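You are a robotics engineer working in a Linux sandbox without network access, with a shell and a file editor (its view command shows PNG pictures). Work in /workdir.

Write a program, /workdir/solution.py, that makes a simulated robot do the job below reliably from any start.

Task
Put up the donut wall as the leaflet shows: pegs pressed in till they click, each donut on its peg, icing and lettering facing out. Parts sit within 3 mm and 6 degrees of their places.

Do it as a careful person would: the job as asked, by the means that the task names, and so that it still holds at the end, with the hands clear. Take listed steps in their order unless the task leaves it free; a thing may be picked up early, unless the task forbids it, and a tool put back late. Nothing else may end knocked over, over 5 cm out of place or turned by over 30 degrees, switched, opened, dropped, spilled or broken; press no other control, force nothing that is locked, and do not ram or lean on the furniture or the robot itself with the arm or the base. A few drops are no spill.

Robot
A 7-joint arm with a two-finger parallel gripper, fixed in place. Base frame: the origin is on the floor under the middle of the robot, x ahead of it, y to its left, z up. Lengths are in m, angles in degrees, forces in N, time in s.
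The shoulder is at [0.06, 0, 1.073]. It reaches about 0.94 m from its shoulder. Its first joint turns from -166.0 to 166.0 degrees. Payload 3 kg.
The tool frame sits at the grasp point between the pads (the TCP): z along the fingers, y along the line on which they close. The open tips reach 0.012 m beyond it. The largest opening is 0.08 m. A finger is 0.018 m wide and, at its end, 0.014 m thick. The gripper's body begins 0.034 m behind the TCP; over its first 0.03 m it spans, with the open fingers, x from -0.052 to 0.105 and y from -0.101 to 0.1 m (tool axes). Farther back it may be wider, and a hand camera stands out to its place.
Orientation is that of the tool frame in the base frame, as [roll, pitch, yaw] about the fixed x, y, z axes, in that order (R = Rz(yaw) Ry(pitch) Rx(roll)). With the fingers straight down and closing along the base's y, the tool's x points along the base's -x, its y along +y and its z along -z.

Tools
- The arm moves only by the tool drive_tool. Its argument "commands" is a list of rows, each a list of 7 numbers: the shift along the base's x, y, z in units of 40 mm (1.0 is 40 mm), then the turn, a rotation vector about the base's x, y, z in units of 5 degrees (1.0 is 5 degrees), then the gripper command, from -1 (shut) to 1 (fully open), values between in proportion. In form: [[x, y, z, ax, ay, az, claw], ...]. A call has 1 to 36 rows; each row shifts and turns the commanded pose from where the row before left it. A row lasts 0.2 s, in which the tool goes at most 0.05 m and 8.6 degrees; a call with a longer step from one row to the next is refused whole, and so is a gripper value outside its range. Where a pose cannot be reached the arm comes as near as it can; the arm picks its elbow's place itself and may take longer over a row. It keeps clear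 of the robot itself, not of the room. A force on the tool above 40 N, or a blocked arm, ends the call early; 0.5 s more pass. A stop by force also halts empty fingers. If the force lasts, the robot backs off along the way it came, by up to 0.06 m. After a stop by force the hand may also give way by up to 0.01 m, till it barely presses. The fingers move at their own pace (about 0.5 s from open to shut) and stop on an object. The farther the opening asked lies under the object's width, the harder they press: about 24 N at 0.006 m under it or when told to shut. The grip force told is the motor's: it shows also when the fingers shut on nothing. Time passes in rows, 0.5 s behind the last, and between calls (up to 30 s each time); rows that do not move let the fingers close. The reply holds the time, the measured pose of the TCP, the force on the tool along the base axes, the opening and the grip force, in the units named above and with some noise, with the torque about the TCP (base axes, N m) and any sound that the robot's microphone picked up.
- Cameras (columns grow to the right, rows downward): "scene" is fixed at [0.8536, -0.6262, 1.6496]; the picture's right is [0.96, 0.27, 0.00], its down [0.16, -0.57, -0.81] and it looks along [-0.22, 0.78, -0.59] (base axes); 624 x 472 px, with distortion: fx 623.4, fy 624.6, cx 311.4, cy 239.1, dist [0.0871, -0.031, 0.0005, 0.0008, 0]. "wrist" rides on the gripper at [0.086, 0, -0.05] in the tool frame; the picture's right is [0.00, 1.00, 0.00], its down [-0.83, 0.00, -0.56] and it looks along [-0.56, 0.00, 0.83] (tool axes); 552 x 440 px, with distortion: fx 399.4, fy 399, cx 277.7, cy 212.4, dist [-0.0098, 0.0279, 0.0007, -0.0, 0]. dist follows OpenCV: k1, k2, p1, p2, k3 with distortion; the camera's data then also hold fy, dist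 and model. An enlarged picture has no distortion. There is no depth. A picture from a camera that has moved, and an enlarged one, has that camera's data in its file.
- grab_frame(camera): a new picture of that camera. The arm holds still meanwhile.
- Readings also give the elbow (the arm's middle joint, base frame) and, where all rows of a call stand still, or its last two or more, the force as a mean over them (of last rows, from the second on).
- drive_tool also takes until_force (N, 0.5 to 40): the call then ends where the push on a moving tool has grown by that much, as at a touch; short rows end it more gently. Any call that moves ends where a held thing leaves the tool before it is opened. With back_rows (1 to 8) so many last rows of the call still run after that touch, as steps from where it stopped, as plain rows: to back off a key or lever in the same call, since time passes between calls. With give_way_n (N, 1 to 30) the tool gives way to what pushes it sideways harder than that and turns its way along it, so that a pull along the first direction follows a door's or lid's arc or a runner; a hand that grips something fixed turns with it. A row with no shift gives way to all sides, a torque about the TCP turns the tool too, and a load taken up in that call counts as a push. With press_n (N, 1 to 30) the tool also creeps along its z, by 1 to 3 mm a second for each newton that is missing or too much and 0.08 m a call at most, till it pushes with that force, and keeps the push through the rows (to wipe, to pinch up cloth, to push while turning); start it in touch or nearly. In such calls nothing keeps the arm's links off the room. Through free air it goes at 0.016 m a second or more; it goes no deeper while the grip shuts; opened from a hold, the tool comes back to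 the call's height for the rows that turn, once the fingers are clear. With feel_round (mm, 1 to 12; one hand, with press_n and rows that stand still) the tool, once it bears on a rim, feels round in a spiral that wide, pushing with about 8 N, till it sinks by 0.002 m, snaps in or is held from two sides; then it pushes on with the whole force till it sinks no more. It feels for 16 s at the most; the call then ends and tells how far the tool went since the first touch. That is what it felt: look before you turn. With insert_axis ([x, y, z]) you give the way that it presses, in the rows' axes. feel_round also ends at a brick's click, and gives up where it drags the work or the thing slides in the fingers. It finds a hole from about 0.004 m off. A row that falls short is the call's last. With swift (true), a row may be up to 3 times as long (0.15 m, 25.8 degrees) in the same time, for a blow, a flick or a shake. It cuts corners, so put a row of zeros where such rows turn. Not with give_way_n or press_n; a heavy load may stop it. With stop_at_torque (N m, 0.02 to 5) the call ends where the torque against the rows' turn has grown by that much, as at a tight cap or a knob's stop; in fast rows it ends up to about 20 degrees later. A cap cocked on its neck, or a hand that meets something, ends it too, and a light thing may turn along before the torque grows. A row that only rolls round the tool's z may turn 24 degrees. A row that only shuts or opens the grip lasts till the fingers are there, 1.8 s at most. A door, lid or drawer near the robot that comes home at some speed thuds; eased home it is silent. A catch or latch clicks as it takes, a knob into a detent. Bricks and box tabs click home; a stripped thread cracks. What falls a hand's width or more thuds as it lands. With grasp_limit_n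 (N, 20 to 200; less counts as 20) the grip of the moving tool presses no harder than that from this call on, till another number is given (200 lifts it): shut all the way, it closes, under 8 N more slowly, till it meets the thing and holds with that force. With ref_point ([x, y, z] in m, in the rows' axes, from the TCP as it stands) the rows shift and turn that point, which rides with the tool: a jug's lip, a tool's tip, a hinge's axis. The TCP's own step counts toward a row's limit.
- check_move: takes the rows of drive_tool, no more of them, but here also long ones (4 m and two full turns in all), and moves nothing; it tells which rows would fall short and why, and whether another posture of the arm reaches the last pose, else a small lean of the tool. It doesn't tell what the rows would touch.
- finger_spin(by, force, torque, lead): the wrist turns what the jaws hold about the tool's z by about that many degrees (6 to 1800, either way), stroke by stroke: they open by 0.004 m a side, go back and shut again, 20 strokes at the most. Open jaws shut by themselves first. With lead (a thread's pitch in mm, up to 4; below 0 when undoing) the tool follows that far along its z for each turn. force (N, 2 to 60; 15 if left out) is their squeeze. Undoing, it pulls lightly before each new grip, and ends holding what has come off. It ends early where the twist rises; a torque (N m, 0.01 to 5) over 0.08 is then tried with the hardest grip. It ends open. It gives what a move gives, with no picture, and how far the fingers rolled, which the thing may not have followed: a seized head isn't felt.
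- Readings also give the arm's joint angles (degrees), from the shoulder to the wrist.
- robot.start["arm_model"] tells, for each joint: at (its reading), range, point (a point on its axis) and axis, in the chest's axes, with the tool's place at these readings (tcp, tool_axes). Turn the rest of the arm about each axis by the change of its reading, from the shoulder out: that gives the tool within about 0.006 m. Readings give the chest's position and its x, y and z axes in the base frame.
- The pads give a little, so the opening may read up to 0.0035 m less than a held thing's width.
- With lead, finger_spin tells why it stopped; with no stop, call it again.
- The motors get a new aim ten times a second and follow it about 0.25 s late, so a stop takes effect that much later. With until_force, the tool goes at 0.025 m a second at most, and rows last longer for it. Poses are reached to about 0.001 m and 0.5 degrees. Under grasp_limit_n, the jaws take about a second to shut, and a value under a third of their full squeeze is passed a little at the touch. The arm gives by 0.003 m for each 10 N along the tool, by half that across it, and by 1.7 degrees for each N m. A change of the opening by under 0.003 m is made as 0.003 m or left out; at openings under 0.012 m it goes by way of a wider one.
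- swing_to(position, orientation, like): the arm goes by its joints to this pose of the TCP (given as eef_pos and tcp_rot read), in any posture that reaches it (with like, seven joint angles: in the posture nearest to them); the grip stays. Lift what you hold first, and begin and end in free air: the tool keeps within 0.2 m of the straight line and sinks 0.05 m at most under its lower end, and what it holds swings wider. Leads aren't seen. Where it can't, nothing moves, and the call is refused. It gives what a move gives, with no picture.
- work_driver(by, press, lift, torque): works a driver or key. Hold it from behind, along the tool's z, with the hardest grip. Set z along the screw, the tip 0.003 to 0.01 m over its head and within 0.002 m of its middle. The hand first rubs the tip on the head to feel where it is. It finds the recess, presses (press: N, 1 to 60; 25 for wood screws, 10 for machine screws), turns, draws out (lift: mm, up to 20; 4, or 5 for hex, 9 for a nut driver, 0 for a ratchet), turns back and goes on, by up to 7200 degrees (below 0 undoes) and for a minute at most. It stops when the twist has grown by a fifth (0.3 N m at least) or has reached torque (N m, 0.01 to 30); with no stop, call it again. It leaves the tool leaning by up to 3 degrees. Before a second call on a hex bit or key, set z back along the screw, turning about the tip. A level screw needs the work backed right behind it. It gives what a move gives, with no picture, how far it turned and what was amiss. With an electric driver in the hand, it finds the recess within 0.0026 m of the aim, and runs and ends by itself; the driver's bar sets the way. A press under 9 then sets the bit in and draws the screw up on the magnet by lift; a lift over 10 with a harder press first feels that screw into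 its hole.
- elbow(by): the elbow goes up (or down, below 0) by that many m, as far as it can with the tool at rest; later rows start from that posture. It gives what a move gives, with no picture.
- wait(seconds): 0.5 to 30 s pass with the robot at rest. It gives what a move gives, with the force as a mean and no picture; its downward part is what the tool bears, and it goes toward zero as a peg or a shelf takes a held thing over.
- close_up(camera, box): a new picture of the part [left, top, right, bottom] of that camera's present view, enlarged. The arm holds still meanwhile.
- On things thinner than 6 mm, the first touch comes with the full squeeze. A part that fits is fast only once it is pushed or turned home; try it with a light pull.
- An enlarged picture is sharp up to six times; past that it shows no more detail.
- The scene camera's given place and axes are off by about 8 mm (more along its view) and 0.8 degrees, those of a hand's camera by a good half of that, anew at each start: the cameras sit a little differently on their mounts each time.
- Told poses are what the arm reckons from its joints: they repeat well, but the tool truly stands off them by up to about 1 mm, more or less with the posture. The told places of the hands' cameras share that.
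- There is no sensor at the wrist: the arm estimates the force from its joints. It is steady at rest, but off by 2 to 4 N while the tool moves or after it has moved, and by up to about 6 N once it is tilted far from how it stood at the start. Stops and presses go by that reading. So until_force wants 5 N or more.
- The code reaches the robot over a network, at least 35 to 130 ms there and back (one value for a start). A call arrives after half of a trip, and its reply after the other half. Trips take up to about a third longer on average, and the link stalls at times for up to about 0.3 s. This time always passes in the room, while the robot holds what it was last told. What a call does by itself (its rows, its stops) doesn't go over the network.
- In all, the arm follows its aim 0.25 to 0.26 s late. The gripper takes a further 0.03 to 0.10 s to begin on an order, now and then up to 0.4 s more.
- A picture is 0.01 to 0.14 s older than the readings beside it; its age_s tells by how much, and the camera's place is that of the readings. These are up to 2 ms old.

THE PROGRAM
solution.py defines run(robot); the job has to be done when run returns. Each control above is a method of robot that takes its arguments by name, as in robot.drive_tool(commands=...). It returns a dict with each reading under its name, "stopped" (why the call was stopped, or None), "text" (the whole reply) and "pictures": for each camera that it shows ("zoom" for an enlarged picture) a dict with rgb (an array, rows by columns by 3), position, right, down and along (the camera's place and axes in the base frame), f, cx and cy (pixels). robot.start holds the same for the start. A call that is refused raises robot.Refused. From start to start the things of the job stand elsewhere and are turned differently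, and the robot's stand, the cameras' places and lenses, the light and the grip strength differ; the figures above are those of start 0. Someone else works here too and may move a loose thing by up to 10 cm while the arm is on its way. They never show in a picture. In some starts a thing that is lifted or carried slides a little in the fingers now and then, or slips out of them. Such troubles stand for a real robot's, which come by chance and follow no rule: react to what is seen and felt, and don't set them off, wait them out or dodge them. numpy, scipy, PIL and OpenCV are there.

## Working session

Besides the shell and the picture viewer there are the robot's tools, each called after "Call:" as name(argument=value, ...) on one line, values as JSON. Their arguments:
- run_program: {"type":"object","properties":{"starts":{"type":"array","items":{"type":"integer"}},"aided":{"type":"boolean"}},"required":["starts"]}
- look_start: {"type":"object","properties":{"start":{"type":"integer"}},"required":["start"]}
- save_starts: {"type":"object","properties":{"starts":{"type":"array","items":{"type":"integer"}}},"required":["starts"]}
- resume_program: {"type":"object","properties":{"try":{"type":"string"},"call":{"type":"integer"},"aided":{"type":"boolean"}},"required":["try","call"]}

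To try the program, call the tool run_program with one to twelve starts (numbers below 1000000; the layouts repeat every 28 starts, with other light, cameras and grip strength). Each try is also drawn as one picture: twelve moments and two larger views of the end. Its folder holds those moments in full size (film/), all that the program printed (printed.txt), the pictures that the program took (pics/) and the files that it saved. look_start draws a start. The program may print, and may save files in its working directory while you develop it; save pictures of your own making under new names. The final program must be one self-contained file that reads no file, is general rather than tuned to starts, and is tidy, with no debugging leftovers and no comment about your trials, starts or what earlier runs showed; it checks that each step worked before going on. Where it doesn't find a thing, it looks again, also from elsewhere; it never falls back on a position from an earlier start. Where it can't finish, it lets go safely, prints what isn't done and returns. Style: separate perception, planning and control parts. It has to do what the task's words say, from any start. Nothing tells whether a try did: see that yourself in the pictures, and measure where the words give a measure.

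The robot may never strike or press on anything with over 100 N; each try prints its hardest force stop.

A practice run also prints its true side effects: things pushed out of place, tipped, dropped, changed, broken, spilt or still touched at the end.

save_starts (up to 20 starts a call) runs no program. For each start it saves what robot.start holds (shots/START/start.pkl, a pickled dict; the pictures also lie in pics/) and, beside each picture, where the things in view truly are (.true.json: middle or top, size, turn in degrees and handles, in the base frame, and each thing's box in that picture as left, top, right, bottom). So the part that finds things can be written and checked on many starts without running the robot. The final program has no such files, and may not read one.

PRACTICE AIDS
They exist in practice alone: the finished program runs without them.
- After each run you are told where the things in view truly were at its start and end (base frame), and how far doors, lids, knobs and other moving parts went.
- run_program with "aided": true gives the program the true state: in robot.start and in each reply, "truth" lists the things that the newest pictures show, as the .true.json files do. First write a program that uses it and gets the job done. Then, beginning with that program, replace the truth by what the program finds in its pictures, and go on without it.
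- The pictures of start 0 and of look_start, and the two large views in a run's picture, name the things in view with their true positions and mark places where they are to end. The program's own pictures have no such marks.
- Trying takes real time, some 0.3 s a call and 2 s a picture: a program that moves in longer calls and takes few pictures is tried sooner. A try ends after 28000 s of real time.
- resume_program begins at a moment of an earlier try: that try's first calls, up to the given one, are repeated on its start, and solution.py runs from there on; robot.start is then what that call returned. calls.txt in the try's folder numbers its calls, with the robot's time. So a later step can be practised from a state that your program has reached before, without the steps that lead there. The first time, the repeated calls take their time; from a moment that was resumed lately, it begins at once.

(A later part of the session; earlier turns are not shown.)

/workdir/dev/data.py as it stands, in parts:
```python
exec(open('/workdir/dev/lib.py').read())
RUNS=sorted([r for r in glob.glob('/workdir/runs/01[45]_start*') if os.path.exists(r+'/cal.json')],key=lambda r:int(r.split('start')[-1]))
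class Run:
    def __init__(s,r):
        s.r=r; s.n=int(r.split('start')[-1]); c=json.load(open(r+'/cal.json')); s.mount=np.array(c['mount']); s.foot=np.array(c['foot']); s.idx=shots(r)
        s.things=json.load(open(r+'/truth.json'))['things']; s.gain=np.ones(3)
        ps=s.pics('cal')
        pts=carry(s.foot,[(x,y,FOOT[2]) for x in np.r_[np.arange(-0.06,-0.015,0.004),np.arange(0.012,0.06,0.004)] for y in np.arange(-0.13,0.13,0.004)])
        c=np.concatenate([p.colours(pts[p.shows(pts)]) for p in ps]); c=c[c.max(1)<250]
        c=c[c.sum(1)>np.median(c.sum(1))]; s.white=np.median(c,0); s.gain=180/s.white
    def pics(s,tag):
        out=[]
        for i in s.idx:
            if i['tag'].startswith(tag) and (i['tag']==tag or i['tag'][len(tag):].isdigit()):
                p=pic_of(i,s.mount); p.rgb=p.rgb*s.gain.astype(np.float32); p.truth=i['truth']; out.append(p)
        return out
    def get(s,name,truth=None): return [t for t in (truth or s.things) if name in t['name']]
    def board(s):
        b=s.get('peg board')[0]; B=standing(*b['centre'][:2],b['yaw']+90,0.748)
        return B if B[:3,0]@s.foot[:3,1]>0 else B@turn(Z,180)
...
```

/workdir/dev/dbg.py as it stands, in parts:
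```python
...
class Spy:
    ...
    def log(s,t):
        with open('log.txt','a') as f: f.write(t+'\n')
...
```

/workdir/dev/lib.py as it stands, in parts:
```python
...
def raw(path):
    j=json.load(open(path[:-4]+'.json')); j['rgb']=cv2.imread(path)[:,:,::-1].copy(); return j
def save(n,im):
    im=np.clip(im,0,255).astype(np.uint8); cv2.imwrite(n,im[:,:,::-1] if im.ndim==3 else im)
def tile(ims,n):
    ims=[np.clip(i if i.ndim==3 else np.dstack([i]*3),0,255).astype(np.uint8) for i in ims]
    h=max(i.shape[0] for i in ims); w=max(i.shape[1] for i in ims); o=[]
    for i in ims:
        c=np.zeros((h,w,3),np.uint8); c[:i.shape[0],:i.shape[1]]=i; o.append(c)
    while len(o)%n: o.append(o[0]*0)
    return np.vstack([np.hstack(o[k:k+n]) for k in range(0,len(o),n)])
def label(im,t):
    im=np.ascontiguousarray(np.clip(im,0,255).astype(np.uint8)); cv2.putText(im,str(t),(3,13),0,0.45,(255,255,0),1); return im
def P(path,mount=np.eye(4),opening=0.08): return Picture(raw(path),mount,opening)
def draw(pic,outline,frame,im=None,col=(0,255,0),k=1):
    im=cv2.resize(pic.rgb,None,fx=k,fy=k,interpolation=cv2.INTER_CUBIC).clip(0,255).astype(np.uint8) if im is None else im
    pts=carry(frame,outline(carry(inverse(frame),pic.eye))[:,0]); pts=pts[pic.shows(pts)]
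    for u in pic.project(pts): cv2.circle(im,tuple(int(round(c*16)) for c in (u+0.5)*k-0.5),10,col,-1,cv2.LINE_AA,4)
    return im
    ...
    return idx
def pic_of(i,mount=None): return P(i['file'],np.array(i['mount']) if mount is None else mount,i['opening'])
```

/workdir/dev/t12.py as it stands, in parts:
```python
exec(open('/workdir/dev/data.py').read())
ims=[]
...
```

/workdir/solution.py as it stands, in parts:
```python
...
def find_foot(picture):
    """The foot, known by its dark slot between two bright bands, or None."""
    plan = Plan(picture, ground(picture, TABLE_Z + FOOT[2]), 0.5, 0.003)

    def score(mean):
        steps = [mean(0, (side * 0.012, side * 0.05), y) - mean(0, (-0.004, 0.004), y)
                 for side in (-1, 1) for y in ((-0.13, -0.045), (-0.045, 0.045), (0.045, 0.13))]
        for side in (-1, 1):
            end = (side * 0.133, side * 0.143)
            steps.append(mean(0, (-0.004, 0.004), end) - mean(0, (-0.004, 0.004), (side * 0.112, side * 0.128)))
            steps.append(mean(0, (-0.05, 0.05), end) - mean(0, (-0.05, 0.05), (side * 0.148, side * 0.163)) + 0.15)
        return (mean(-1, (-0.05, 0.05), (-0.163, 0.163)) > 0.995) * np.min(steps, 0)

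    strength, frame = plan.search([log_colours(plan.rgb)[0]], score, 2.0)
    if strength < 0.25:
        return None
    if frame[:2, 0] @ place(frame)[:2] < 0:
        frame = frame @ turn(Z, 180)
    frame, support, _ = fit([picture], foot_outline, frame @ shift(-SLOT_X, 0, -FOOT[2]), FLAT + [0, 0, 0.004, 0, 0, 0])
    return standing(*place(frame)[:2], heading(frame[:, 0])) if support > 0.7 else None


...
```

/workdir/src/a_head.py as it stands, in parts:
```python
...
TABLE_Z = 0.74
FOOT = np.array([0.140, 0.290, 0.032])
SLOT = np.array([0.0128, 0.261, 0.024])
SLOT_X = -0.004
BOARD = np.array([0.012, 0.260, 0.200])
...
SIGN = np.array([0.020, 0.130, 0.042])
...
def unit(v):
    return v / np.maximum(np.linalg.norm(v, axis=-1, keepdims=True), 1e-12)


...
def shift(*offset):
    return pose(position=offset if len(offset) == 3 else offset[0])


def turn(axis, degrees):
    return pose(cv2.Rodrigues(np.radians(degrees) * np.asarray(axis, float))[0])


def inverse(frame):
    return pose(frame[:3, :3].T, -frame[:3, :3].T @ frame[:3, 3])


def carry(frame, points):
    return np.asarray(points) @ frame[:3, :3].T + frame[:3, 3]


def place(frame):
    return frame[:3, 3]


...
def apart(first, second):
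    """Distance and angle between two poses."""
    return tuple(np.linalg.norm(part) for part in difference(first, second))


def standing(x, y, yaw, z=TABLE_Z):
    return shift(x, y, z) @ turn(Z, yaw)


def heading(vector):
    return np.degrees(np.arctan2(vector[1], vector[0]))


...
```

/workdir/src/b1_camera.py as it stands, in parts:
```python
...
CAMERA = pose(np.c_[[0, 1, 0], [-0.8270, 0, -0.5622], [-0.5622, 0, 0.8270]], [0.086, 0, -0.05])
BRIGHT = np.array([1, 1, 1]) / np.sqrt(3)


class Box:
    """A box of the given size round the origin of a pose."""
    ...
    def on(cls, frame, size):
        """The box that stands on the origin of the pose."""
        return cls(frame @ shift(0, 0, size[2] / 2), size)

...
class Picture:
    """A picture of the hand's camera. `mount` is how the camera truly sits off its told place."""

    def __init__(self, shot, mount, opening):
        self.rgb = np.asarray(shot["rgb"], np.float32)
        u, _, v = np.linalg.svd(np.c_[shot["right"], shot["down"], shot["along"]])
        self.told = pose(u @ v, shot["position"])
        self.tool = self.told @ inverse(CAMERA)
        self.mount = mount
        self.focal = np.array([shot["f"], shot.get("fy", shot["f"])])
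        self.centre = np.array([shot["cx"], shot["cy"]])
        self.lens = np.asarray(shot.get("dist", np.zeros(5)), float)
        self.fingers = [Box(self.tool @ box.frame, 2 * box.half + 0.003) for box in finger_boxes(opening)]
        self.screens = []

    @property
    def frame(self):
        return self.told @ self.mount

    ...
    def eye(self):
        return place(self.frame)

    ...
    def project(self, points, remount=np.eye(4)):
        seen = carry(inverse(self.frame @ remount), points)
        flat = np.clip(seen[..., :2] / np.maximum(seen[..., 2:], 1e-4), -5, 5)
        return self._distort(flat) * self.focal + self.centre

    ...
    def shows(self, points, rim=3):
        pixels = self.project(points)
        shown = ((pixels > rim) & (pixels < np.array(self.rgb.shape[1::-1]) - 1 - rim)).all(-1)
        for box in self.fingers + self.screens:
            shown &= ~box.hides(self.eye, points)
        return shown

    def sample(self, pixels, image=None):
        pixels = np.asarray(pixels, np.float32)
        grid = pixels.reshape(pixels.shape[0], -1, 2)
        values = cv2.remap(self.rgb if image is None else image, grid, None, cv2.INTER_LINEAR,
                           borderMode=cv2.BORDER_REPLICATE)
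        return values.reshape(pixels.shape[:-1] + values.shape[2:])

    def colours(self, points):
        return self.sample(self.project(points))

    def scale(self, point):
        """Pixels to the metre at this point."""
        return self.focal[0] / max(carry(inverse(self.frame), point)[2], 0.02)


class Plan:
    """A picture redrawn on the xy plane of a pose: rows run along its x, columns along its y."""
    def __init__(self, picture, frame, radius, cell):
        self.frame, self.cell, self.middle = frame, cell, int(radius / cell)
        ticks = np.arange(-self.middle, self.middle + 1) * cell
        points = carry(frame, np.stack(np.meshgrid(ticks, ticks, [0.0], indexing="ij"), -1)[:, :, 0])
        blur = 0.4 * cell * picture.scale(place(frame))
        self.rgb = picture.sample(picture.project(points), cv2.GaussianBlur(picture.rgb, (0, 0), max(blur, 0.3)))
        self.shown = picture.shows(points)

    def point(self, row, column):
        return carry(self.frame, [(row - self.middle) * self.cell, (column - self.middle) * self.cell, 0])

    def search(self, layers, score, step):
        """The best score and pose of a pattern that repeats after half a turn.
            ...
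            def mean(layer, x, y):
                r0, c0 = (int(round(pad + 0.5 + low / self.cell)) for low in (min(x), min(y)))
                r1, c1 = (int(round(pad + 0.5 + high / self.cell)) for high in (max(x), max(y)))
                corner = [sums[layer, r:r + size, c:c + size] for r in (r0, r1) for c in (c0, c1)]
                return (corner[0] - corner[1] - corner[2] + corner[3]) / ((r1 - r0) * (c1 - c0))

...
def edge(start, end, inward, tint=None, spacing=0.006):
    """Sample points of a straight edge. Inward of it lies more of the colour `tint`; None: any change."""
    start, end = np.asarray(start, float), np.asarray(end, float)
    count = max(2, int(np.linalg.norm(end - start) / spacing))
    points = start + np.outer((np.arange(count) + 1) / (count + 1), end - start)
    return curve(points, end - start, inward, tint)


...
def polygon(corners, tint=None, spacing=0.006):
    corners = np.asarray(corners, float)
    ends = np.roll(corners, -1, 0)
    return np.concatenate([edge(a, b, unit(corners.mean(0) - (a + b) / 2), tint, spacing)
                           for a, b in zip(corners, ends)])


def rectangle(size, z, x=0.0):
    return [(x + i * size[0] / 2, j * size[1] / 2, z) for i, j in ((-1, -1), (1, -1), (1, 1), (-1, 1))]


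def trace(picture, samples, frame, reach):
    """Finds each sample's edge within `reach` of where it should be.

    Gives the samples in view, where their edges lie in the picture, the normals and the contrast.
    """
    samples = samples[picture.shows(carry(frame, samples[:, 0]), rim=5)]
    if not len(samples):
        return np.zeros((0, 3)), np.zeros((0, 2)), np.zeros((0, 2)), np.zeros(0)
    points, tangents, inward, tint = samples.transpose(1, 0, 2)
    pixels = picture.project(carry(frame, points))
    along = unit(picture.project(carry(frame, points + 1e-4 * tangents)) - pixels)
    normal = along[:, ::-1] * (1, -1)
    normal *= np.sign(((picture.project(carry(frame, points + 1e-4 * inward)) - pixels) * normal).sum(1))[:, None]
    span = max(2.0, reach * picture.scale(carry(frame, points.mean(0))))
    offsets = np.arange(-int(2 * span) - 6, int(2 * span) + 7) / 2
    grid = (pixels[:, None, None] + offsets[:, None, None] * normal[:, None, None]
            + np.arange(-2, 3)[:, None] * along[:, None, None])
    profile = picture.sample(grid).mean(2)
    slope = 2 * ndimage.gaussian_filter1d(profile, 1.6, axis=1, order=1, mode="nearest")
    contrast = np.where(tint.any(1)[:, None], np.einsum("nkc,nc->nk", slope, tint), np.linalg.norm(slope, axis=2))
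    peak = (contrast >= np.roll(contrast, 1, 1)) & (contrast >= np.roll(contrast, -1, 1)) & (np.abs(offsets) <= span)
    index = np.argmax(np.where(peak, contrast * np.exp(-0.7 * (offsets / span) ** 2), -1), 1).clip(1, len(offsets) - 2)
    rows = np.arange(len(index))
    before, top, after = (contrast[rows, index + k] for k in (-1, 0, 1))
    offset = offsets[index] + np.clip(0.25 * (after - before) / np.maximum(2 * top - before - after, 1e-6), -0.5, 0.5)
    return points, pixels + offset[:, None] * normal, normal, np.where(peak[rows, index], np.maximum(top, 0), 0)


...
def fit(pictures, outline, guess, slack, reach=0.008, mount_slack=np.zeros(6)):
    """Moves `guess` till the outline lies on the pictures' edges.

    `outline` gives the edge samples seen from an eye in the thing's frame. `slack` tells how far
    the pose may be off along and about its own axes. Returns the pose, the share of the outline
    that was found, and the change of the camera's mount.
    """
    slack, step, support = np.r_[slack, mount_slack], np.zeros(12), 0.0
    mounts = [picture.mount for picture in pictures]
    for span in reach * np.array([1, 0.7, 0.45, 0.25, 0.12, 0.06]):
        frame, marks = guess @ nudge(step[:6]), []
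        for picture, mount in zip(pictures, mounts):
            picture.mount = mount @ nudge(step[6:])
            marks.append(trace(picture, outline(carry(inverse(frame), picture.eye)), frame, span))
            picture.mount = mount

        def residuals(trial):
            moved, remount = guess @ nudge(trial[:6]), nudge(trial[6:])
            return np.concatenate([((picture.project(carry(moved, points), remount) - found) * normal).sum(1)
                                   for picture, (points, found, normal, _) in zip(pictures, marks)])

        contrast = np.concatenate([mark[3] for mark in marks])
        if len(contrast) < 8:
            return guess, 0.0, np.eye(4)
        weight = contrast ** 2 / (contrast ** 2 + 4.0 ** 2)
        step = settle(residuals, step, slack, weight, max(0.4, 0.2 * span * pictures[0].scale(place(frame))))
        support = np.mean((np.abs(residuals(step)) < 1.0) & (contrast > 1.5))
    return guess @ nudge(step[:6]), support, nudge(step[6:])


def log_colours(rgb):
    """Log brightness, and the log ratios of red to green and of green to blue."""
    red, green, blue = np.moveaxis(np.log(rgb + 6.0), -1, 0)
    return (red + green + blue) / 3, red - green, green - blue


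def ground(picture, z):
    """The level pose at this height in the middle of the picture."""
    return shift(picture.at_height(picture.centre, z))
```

View /workdir/dev/g.png

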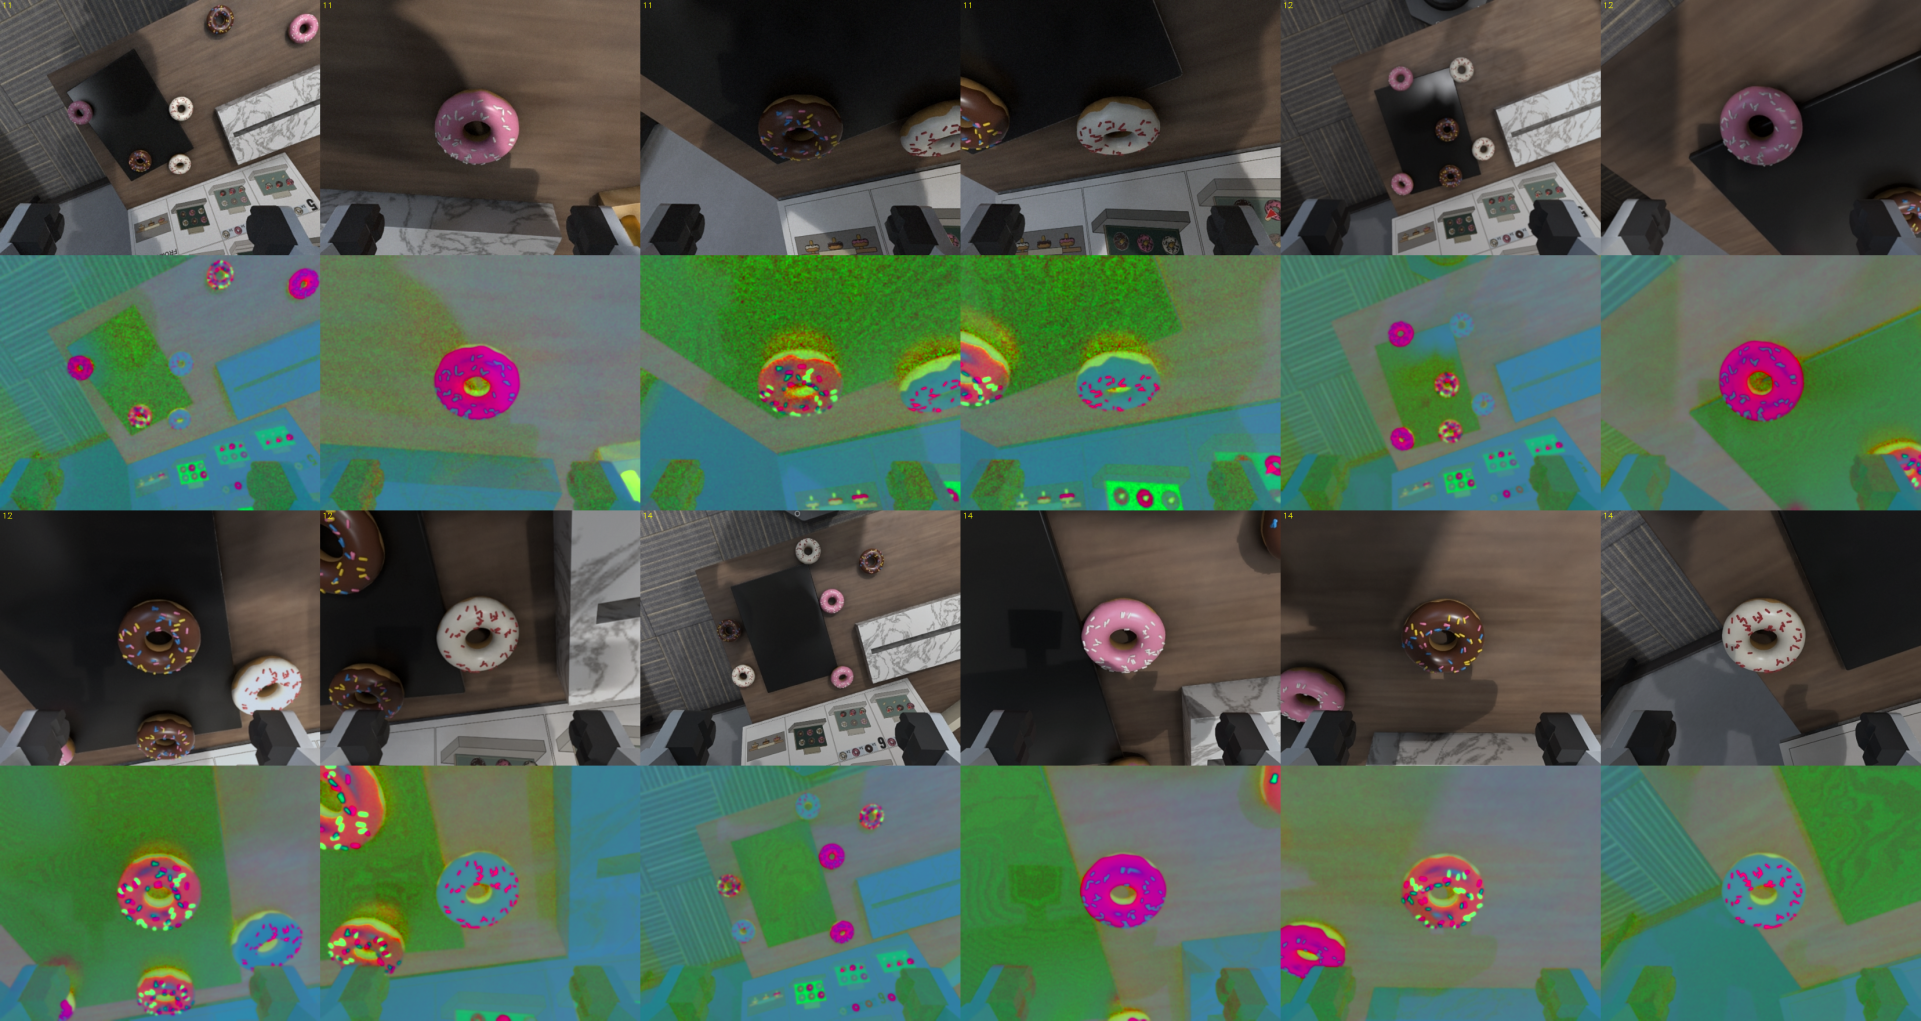

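```bash
cd /workdir && python - <<'E'
s=open('src/b1_camera.py').read()
s=s.replace('''BRIGHT = np.array([1, 1, 1]) / np.sqrt(3)
''','''LIGHT, WARM, GOLD = np.eye(3)


def tones(rgb):
    """Brightness, and two hues that shadows leave alone: red over green, and yellow beyond that."""
    red, green, blue = np.moveaxis(100 * np.log(rgb + 6), -1, 0)
    return np.stack([0.5 * rgb.mean(-1), red - green, 2 * green - red - blue], -1)
''')
s=s.replace('''    """A picture of the hand's camera. `mount` is how the camera truly sits off its told place."""

    def __init__(self, shot, mount, opening):
        self.rgb = np.asarray(shot["rgb"], np.float32)
''','''    """A picture of the hand's camera.

    `mount` is how the camera truly sits off its told place, and `gain` undoes its colour cast.
    """

    def __init__(self, shot, mount, gain, opening):
        self.raw = cv2.GaussianBlur(np.asarray(shot["rgb"], np.float32), (0, 0), 0.6)
        self.tones = tones(self.raw * np.float32(gain))
        self.size = np.array(self.raw.shape[1::-1])
''')
s=s.replace("np.array(self.rgb.shape[1::-1]) - 1 - rim","self.size - 1 - rim")
s=s.replace("self.rgb if image is None","self.tones if image is None")
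s=s.replace('''    def colours(self, points):
        return self.sample(self.project(points))
''','''    def tones_at(self, points):
        """Brightness and the two hues at those of the points that the picture shows."""
        points = np.reshape(points, (-1, 3))
        return self.sample(self.project(points))[self.shows(points)].T
''')
s=s.replace('''        blur = 0.4 * cell * picture.scale(place(frame))
        self.rgb = picture.sample(picture.project(points), cv2.GaussianBlur(picture.rgb, (0, 0), max(blur, 0.3)))
        self.shown = picture.shows(points)
''','''        pixels, blur = picture.project(points), max(0.4 * cell * picture.scale(place(frame)), 0.3)
        self.light, self.warm, self.gold = picture.sample(pixels, cv2.GaussianBlur(picture.tones, (0, 0), blur)).transpose(2, 0, 1)
        self.glare = picture.sample(pixels, picture.raw).max(-1) > 250
        self.points, self.shown = points, picture.shows(points)
''')
s=s.replace('''    def point(self, row, column):
        return carry(self.frame, [(row - self.middle) * self.cell, (column - self.middle) * self.cell, 0])

''','')
s=s.replace("contrast ** 2 + 4.0 ** 2","contrast ** 2 + 2.0 ** 2").replace("(contrast > 1.5)","(contrast > 1.0)")
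i=s.index('def log_colours'); j=s.index('def ground')
s=s[:i]+s[j:]
s=s.replace('''def trace(''','''def grid(xs, ys, zs):
    return np.stack(np.meshgrid(xs, ys, zs, indexing="ij"), -1).reshape(-1, 3)


def box_outline(size, eye, tint, spacing=0.004):
    """The silhouette of a box that stands on the origin."""
    half, middle, edges = size / 2, Z * size[2] / 2, []
    for (i, j), a, b in itertools.product(itertools.permutations(range(3), 2), (-1, 1), (-1, 1)):
        if a * (eye - middle)[i] > half[i] and b * (eye - middle)[j] <= half[j]:
            first, second, third = np.eye(3)[[i, j, 3 - i - j]]
            centre = middle + (a * first + b * second) * half
            edges.append(edge(centre - third * half, centre + third * half, -a * first - b * second, tint, spacing))
    return np.concatenate(edges)


def trace(''')
open('src/b1_camera.py','w').write(s)
s=open('dev/lib.py').read()
s=s.replace("def P(path,mount=np.eye(4),opening=0.08): return Picture(raw(path),mount,opening)","def P(path,mount=np.eye(4),opening=0.08,gain=np.ones(3)):\n    p=Picture(raw(path),mount,gain,opening); p.rgb=raw(path)['rgb']*np.float32(gain); return p")
s=s.replace("def pic_of(i,mount=None): return P(i['file'],np.array(i['mount']) if mount is None else mount,i['opening'])","def pic_of(i,mount=None,gain=None): return P(i['file'],np.array(i['mount']) if mount is None else mount,i['opening'],np.array(i.get('gain',np.ones(3))) if gain is None else gain)")
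open('dev/lib.py','w').write(s)
s=open('dev/data.py').read()
i=s.index("        ps=s.pics('cal')"); j=s.index("    def pics")
s=s[:i]+"        s.gain=white_balance(s.pics('cal'),s.foot)\n"+s[j:]
s=s.replace("p=pic_of(i,s.mount); p.rgb=p.rgb*s.gain.astype(np.float32);","p=pic_of(i,s.mount,s.gain);")
open('dev/data.py','w').write(s)
E
cat > src/b2_things.py <<'E'
# ------------------------------------------------------------------------------------------------
# Perception: the foot, and the camera's calibration on it
# ------------------------------------------------------------------------------------------------
FLAT = np.array([0.01, 0.01, 0.001, 0, 0, 5.0])


def foot_outline(_eye):
    return np.concatenate([polygon(rectangle(FOOT, FOOT[2]), LIGHT),
                           polygon(rectangle(SLOT, FOOT[2], SLOT_X), -LIGHT, 0.004)])


def find_foot(picture):
    """The foot, known by its dark slot between two bright bands, or None."""
    plan = Plan(picture, ground(picture, TABLE_Z + FOOT[2]), 0.5, 0.003)

    def score(mean):
        steps = [mean(0, (side * 0.012, side * 0.05), y) - mean(0, (-0.004, 0.004), y)
                 for side in (-1, 1) for y in ((-0.13, -0.045), (-0.045, 0.045), (0.045, 0.13))]
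        for side in (-1, 1):
            end = (side * 0.133, side * 0.143)
            steps.append(mean(0, (-0.004, 0.004), end) - mean(0, (-0.004, 0.004), (side * 0.112, side * 0.128)))
            steps.append(mean(0, (-0.05, 0.05), end) - mean(0, (-0.05, 0.05), (side * 0.148, side * 0.163)) + 0.15)
        return (mean(-1, (-0.05, 0.05), (-0.163, 0.163)) > 0.995) * np.min(steps, 0)

    strength, frame = plan.search([np.log(plan.light + 3)], score, 2.0)
    if strength < 0.25:
        return None
    if frame[:2, 0] @ place(frame)[:2] < 0:
        frame = frame @ turn(Z, 180)
    frame, support, _ = fit([picture], foot_outline, frame @ shift(-SLOT_X, 0, -FOOT[2]), FLAT + [0, 0, 0.003, 0, 0, 0])
    return standing(*place(frame)[:2], heading(frame[:, 0])) if support > 0.7 else None


def white_balance(pictures, foot):
    """The gains that make the marble a neutral light grey."""
    spots = carry(foot, grid(np.r_[-0.06:-0.015:0.004, 0.012:0.06:0.004], np.r_[-0.13:0.13:0.004], [FOOT[2]]))
    colours = np.concatenate([p.sample(p.project(spots), p.raw)[p.shows(spots)] for p in pictures])
    colours = colours[colours.max(1) <= max(250, np.percentile(colours.max(1), 20))]
    return 180 / np.median(colours[colours.sum(1) >= np.median(colours.sum(1))], 0)


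def calibrate(pictures, foot):
    """The foot's pose and the camera's true mount, from pictures of the foot from several sides."""
    for height, reach in ((0, 0.012), (0.002, 0.002)):
        foot, support, remount = fit(pictures, foot_outline, foot, [0.01, 0.01, height, 0, 0, 2], reach,
                                     [0.005, 0.005, 0.008, 0.6, 0.6, 0.6])
        for picture in pictures:
            picture.mount = picture.mount @ remount
    return foot, pictures[0].mount, support


# ------------------------------------------------------------------------------------------------
# Perception: the board and the sign
# ------------------------------------------------------------------------------------------------
GREEN = unit(GOLD - 1.5 * WARM)
CREAM = unit(GOLD - WARM)


def is_green(warm, gold):
    return (gold > 22) & (warm < 6)


def board_outline(_eye):
    """The rim of the green face, as far as it stands out of a slot."""
    x, y, top = -BOARD[0] / 2, BOARD[1] / 2, BOARD[2]
    return np.concatenate([edge((x, -y, top), (x, y, top), -Z, unit(GREEN - 0.5 * LIGHT), 0.004)]
                          + [edge((x, side * y, 0.03), (x, side * y, top), -side * Y, GREEN, 0.004) for side in (-1, 1)])


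def find_board(picture):
    """The board that stands upright with its green face toward the camera, or None."""
    centre = ground(picture, TABLE_Z + 0.11)
    plans = [Plan(picture, shift(0, 0, rise) @ centre, 0.45, 0.003) for rise in (-0.045, 0.05)]
    strip = np.all([is_green(plan.warm, plan.gold) & plan.shown for plan in plans], 0)
    labels, count = ndimage.label(ndimage.binary_closing(strip, iterations=2))
    if not count:
        return None
    points = plans[0].points[labels == 1 + np.argmax(np.bincount(labels.ravel())[1:])]
    if len(points) < 100:
        return None
    across, along = np.linalg.eigh(np.cov(points[:, :2].T))[1].T
    across = across * np.sign(across @ (points.mean(0) - picture.eye)[:2])
    spread = np.percentile((points - points.mean(0))[:, :2] @ along, [1, 99])
    fits = [fit([picture], board_outline, standing(*(points.mean(0)[:2] + along * middle), heading(across), TABLE_Z + 0.008),
                [0.02, 0.02, 0.001, 0, 0.3, 8], 0.025)[:2] for middle in spread + [BOARD[1] / 2, -BOARD[1] / 2]]
    frame, support = max(fits, key=lambda result: result[1])
    return frame if support > 0.6 else None


def sign_outline(eye):
    return box_outline(SIGN, eye, CREAM)


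def find_sign(picture):
    """The sign that stands on the table, whichever way it faces, or None."""
    centre = ground(picture, TABLE_Z)
    cell = 0.002 if picture.scale(place(centre)) > 1200 else 0.003
    plans = [Plan(picture, shift(0, 0, z) @ centre, 150 * cell, cell) for z in (0.036, 0.018)]
    cream = np.all([((p.gold > 3) & (p.gold < 20) & (p.warm < 11) & (p.light > 14) | p.glare) & p.shown for p in plans], 0)

    def score(mean):
        inside = np.min([mean(0, (-0.008, 0.008), (y, y + 0.04)) for y in (-0.06, -0.02, 0.02)], 0)
        flanks = [mean(0, (side * 0.024, side * 0.036), (-0.06, 0.06)) for side in (-1, 1)]
        flanks += [mean(0, (-0.01, 0.01), (side * 0.07, side * 0.09)) for side in (-1, 1)]
        return inside - np.max(flanks, 0) + 0.2 * mean(0, (-0.014, 0.014), (-0.07, 0.07))

    strength, frame = plans[0].search([cream], score, 4.0)
    if strength < 0.5:
        return None
    frame, support, _ = fit([picture], sign_outline, standing(*place(frame)[:2], heading(frame[:, 0])), FLAT, 0.012)
    return frame if support > 0.6 else None


def lettering(picture, sign):
    """The sign's pose with its lettering toward -x, or None if the picture does not tell."""
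    if carry(inverse(sign), picture.eye)[0] > 0:
        sign = sign @ turn(Z, 180)
    face = carry(sign, grid([-SIGN[0] / 2], np.linspace(-0.045, 0.045, 60), np.linspace(0.011, 0.031, 12)))
    _, warm, _ = picture.tones_at(face)
    if len(warm) < 0.6 * len(face) or unit(face.mean(0) - picture.eye) @ sign[:3, 0] < 0.25:
        return None
    return sign if np.mean(warm > 28) > 0.08 else sign @ turn(Z, 180)
E
cat > dev/t13.py <<'E'
exec(open('/workdir/dev/data.py').read())
def err(A,B,sym=False):
    if A is None: return '        None        '
    if B is None: return '      no truth      '
    D=inverse(B)@A; y=heading(D[:,0]); y=(y+90)%180-90 if sym else y
    return '%5.1f %5.1f %4.1f %4.1f'%(*(place(D)*1000),y)
for r in R:
    t=time.time(); B=r.board(); out=[]
    cal=[pic_of(i,np.eye(4),r.gain) for i in r.idx if i['tag'].startswith('cal')]
    F,m,sup=calibrate(cal,find_foot(pic_of([i for i in r.idx if i['tag']=='search'][-1])))
    out.append('%.2f %.1f %.2f'%(sup,apart(m,r.mount)[0]*1000,apart(m,r.mount)[1]))
    for tag in('left','board','right'): out.append(err(find_board(r.pics(tag)[0]),B))
    out.append('S')
    for tag in('left','sign','right'):
        for p in r.pics(tag):
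            p.screens=[Box.on(r.foot,FOOT+0.01),Box.on(B,BOARD+[0.01,0.01,0.02])]
            S=find_sign(p); out.append(err(S,r.sign(),True))
            if S is not None:
                L=lettering(p,S); out[-1]+=' L%s'%(None if L is None else int(heading(L[:,0])))
    print('%2d'%r.n,' | '.join(o.strip() for o in out),'%.1fs'%(time.time()-t))
E
python dev/t13.py
```

```text
 5 1.00 0.2 0.03 | 3.1   0.7 -1.6  0.6 | 2.6   1.4 -1.3  0.7 | None | S | -0.6   1.9  1.5  0.8 L-160 | -1.9   0.2  2.6  0.7 L19 | None 2.9s
 8 1.00 0.3 0.13 | 0.5   1.2 -3.3 -0.6 | 0.3   1.7 -2.6 -0.7 | None | S | -0.0   1.4  1.0 -0.0 LNone | 0.7   1.2  0.8 -0.3 L128 | None 2.8s
10 0.98 0.1 0.07 | 2.7  -0.4 -3.4  0.4 | 2.9   0.8 -2.8  0.5 | None | S | None | 1.3  -0.8  1.7  0.6 L-82 | None 2.8s
11 0.98 1.2 0.41 | 0.9  -1.6 -2.2 -0.0 | 3.2  -0.7 -2.8 -0.2 | None | S | None | None | None 2.8s
12 0.98 0.6 0.13 | 2.1  -1.6 -4.0 -0.6 | 2.9  -2.0 -1.8 -0.6 | None | S | -0.8   0.4  1.1 -0.3 L-158 | -0.8   0.0 -1.6 -0.3 L-158 | None 2.9s
13 0.99 1.0 0.45 | 1.5  -0.9 -2.3  0.2 | 2.0  -1.3 -2.7  0.1 | None | S | 0.1   2.5  1.6 -0.0 LNone | 0.6   0.6  0.4 -0.3 L137 | None 2.8s
14 1.00 1.0 0.61 | 3.0   0.6 -3.0  0.1 | 2.6   1.3 -2.8  0.2 | None | S | 4.8  -2.5  1.4 -0.3 L-111 | 1.8  -0.7 -1.0  0.1 L-110 | None 2.9s
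15 0.99 0.7 0.41 | 2.5  -1.1 -2.8  0.1 | 1.6  -1.1 -3.1  0.2 | None | S | None | None | None 2.7s
17 0.93 0.4 0.19 | 1.5  -7.1 -1.5  0.8 | 2.2  -0.2 -3.6  0.4 | None | S | None | -1.6   0.9  0.3 -0.8 L83 | None 2.5s
18 1.00 0.6 0.22 | 3.3   0.5 -5.1  0.1 | 4.0   0.3 -3.4  0.2 | None | S | None | -0.1   0.8  0.4  0.3 L49 | 0.6   0.7  1.9  0.4 LNone 2.3s
19 0.98 1.6 0.33 | 1.5  -0.7 -4.0  0.2 | 1.8   0.7 -3.5  0.1 | None | S | 3.2  -0.8  1.5 -1.0 L-121 | 2.7  -0.1  0.7 -0.6 L-120 | None 2.3s
20 0.99 0.4 0.08 | 1.9  -0.7 -3.7  0.5 | 2.1   0.6 -2.9  0.4 | None | S | -1.3  18.7  0.8  1.2 L167 | -0.6   1.2  0.9  0.3 L166 | None 2.2s
21 0.99 0.7 0.34 | 2.8  -2.9 -4.4  0.0 | 3.4  -1.5 -2.6 -0.0 | None | S | 1.0  -0.7  1.2  0.1 LNone | 1.0  -0.3 -0.2  0.2 L100 | None 2.2s
```

```bash
cd /workdir && cat dev/t10.py | head -20; python - <<'E'
s=open('/workdir/src/b2_things.py').read()
s=s.replace('''    return np.concatenate([edge((x, -y, top), (x, y, top), -Z, unit(GREEN - 0.5 * LIGHT), 0.004)]
                          + [edge((x, side * y, 0.03), (x, side * y, top), -side * Y, GREEN, 0.004) for side in (-1, 1)])''',
'''    return np.concatenate([edge((x, -y, top), (x, y, top), -Z, unit(0.15 * GREEN - LIGHT), 0.004)]
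                          + [edge((x, side * y, 0.03), (x, side * y, top), -side * Y, unit(0.4 * GREEN - LIGHT), 0.004)
                             for side in (-1, 1)])''')
open('/workdir/src/b2_things.py','w').write(s)
E
cat > dev/t13.py <<'E'
exec(open('/workdir/dev/data.py').read())
ims=[]
for r in R:
    B=r.board(); out=[]
    for tag in('left','board'):
        p=r.pics(tag)[0]; b=find_board(p); out.append(err(b,B))
    if r.n in(12,15): 
        im=draw(p,board_outline,b,k=3); c=p.project(carry(b,[0,0.1,0.17]))*3; ims.append(im[int(c[1])-200:int(c[1])+200,int(c[0])-300:int(c[0])+300])
    print('%2d'%r.n,' | '.join(o for o in out))
save('dev/g.png',tile(ims,2))
E
cat >> dev/data.py <<'E'
def err(A,B,sym=False):
    if A is None: return '        None        '
    if B is None: return '      no truth      '
    D=inverse(B)@A; y=heading(D[:,0]); y=(y+90)%180-90 if sym else y
    return '%5.1f %5.1f %4.1f %4.1f'%(*(place(D)*1000),y)
E
python dev/t13.py
```

```text
exec(open('/workdir/dev/lib.py').read())
ims=[]
for r in sorted(glob.glob('runs/01[45]_start*')):
    if not os.path.exists(r+'/truth.json'): continue
    s=int(r.split('start')[1]); idx=shots(r); F=np.array(json.load(open(r+'/truth.json'))['foot'])
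    I=[i for i in idx if i['tag'].startswith('cal')]+[i for i in idx if i['tag']=='search'][-1:]
    pics=[pic_of(i) for i in I]
    G,sup,M=fit(pics,foot_outline,F,[.01,.01,0,0,0,2],0.012,[.005,.005,.008,.6,.6,.6])
    for p in pics: p.mount=M
    G,sup,M2=fit(pics,foot_outline,G,[.01,.01,0.002,0,0,2],0.002,[.005,.005,.008,.6,.6,.6]); M=M@M2
    json.dump(dict(mount=M.tolist(),foot=G.tolist()),open(r+'/cal.json','w'))
    # median picture -> fingers on the tool's x=0.0105 plane
    allp=[pic_of(i,M) for i in idx if i['kind']=='wrist']
    p=allp[0]; p.rgb=np.mean([q.rgb for q in allp],0).astype(np.float32)
    ys=np.r_[np.arange(-0.056,-0.032,0.0002),np.arange(0.032,0.056,0.0002)]; zs=np.arange(0.030,-0.012,-0.0002)
    Yg,Zg=np.meshgrid(ys,zs); im=p.colours(carry(p.tool,np.stack([Yg*0+0.0105,Yg,Zg],-1)))
    im=(im/im.mean()*90); im[90]=(0,255,0); im[:,80]=im[:,160]=(0,255,0)
    ims.append(label(im,s))
save('dev/g.png',tile(ims,7))
 5   2.1   1.1 -0.4  0.6 |   1.7   1.5 -0.3  0.6
 8  -0.5   1.4 -2.1 -0.6 |  -0.3   1.8 -1.7 -0.7
10   1.2   0.0 -1.6  0.4 |   1.7   0.8 -1.9  0.5
11   0.5  -0.5 -1.4 -0.2 |   2.1  -0.3 -1.6 -0.2
12   0.5  -1.5 -2.5 -0.6 |   1.9  -2.0 -1.6 -0.7
13   0.5  -0.1 -1.0  0.0 |   1.3  -1.0 -1.9  0.1
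14   1.9   0.7 -1.8  0.2 |   1.7   1.3 -2.1  0.2
15   0.9  -0.8 -1.6  0.1 |   0.6  -0.9 -2.0  0.1
17  -0.5   1.0 -1.1  0.4 |   1.0   0.3 -2.5  0.4
18   1.6   0.4 -3.3  0.1 |   2.9   0.4 -2.5  0.1
19   0.2  -0.4 -2.3  0.2 |   0.7   0.9 -2.3  0.0
20   0.4   0.1 -1.7  0.4 |   0.8   0.6 -2.2  0.5
21   0.9  -1.9 -2.3 -0.0 |   1.9  -1.6 -2.1  0.0
```

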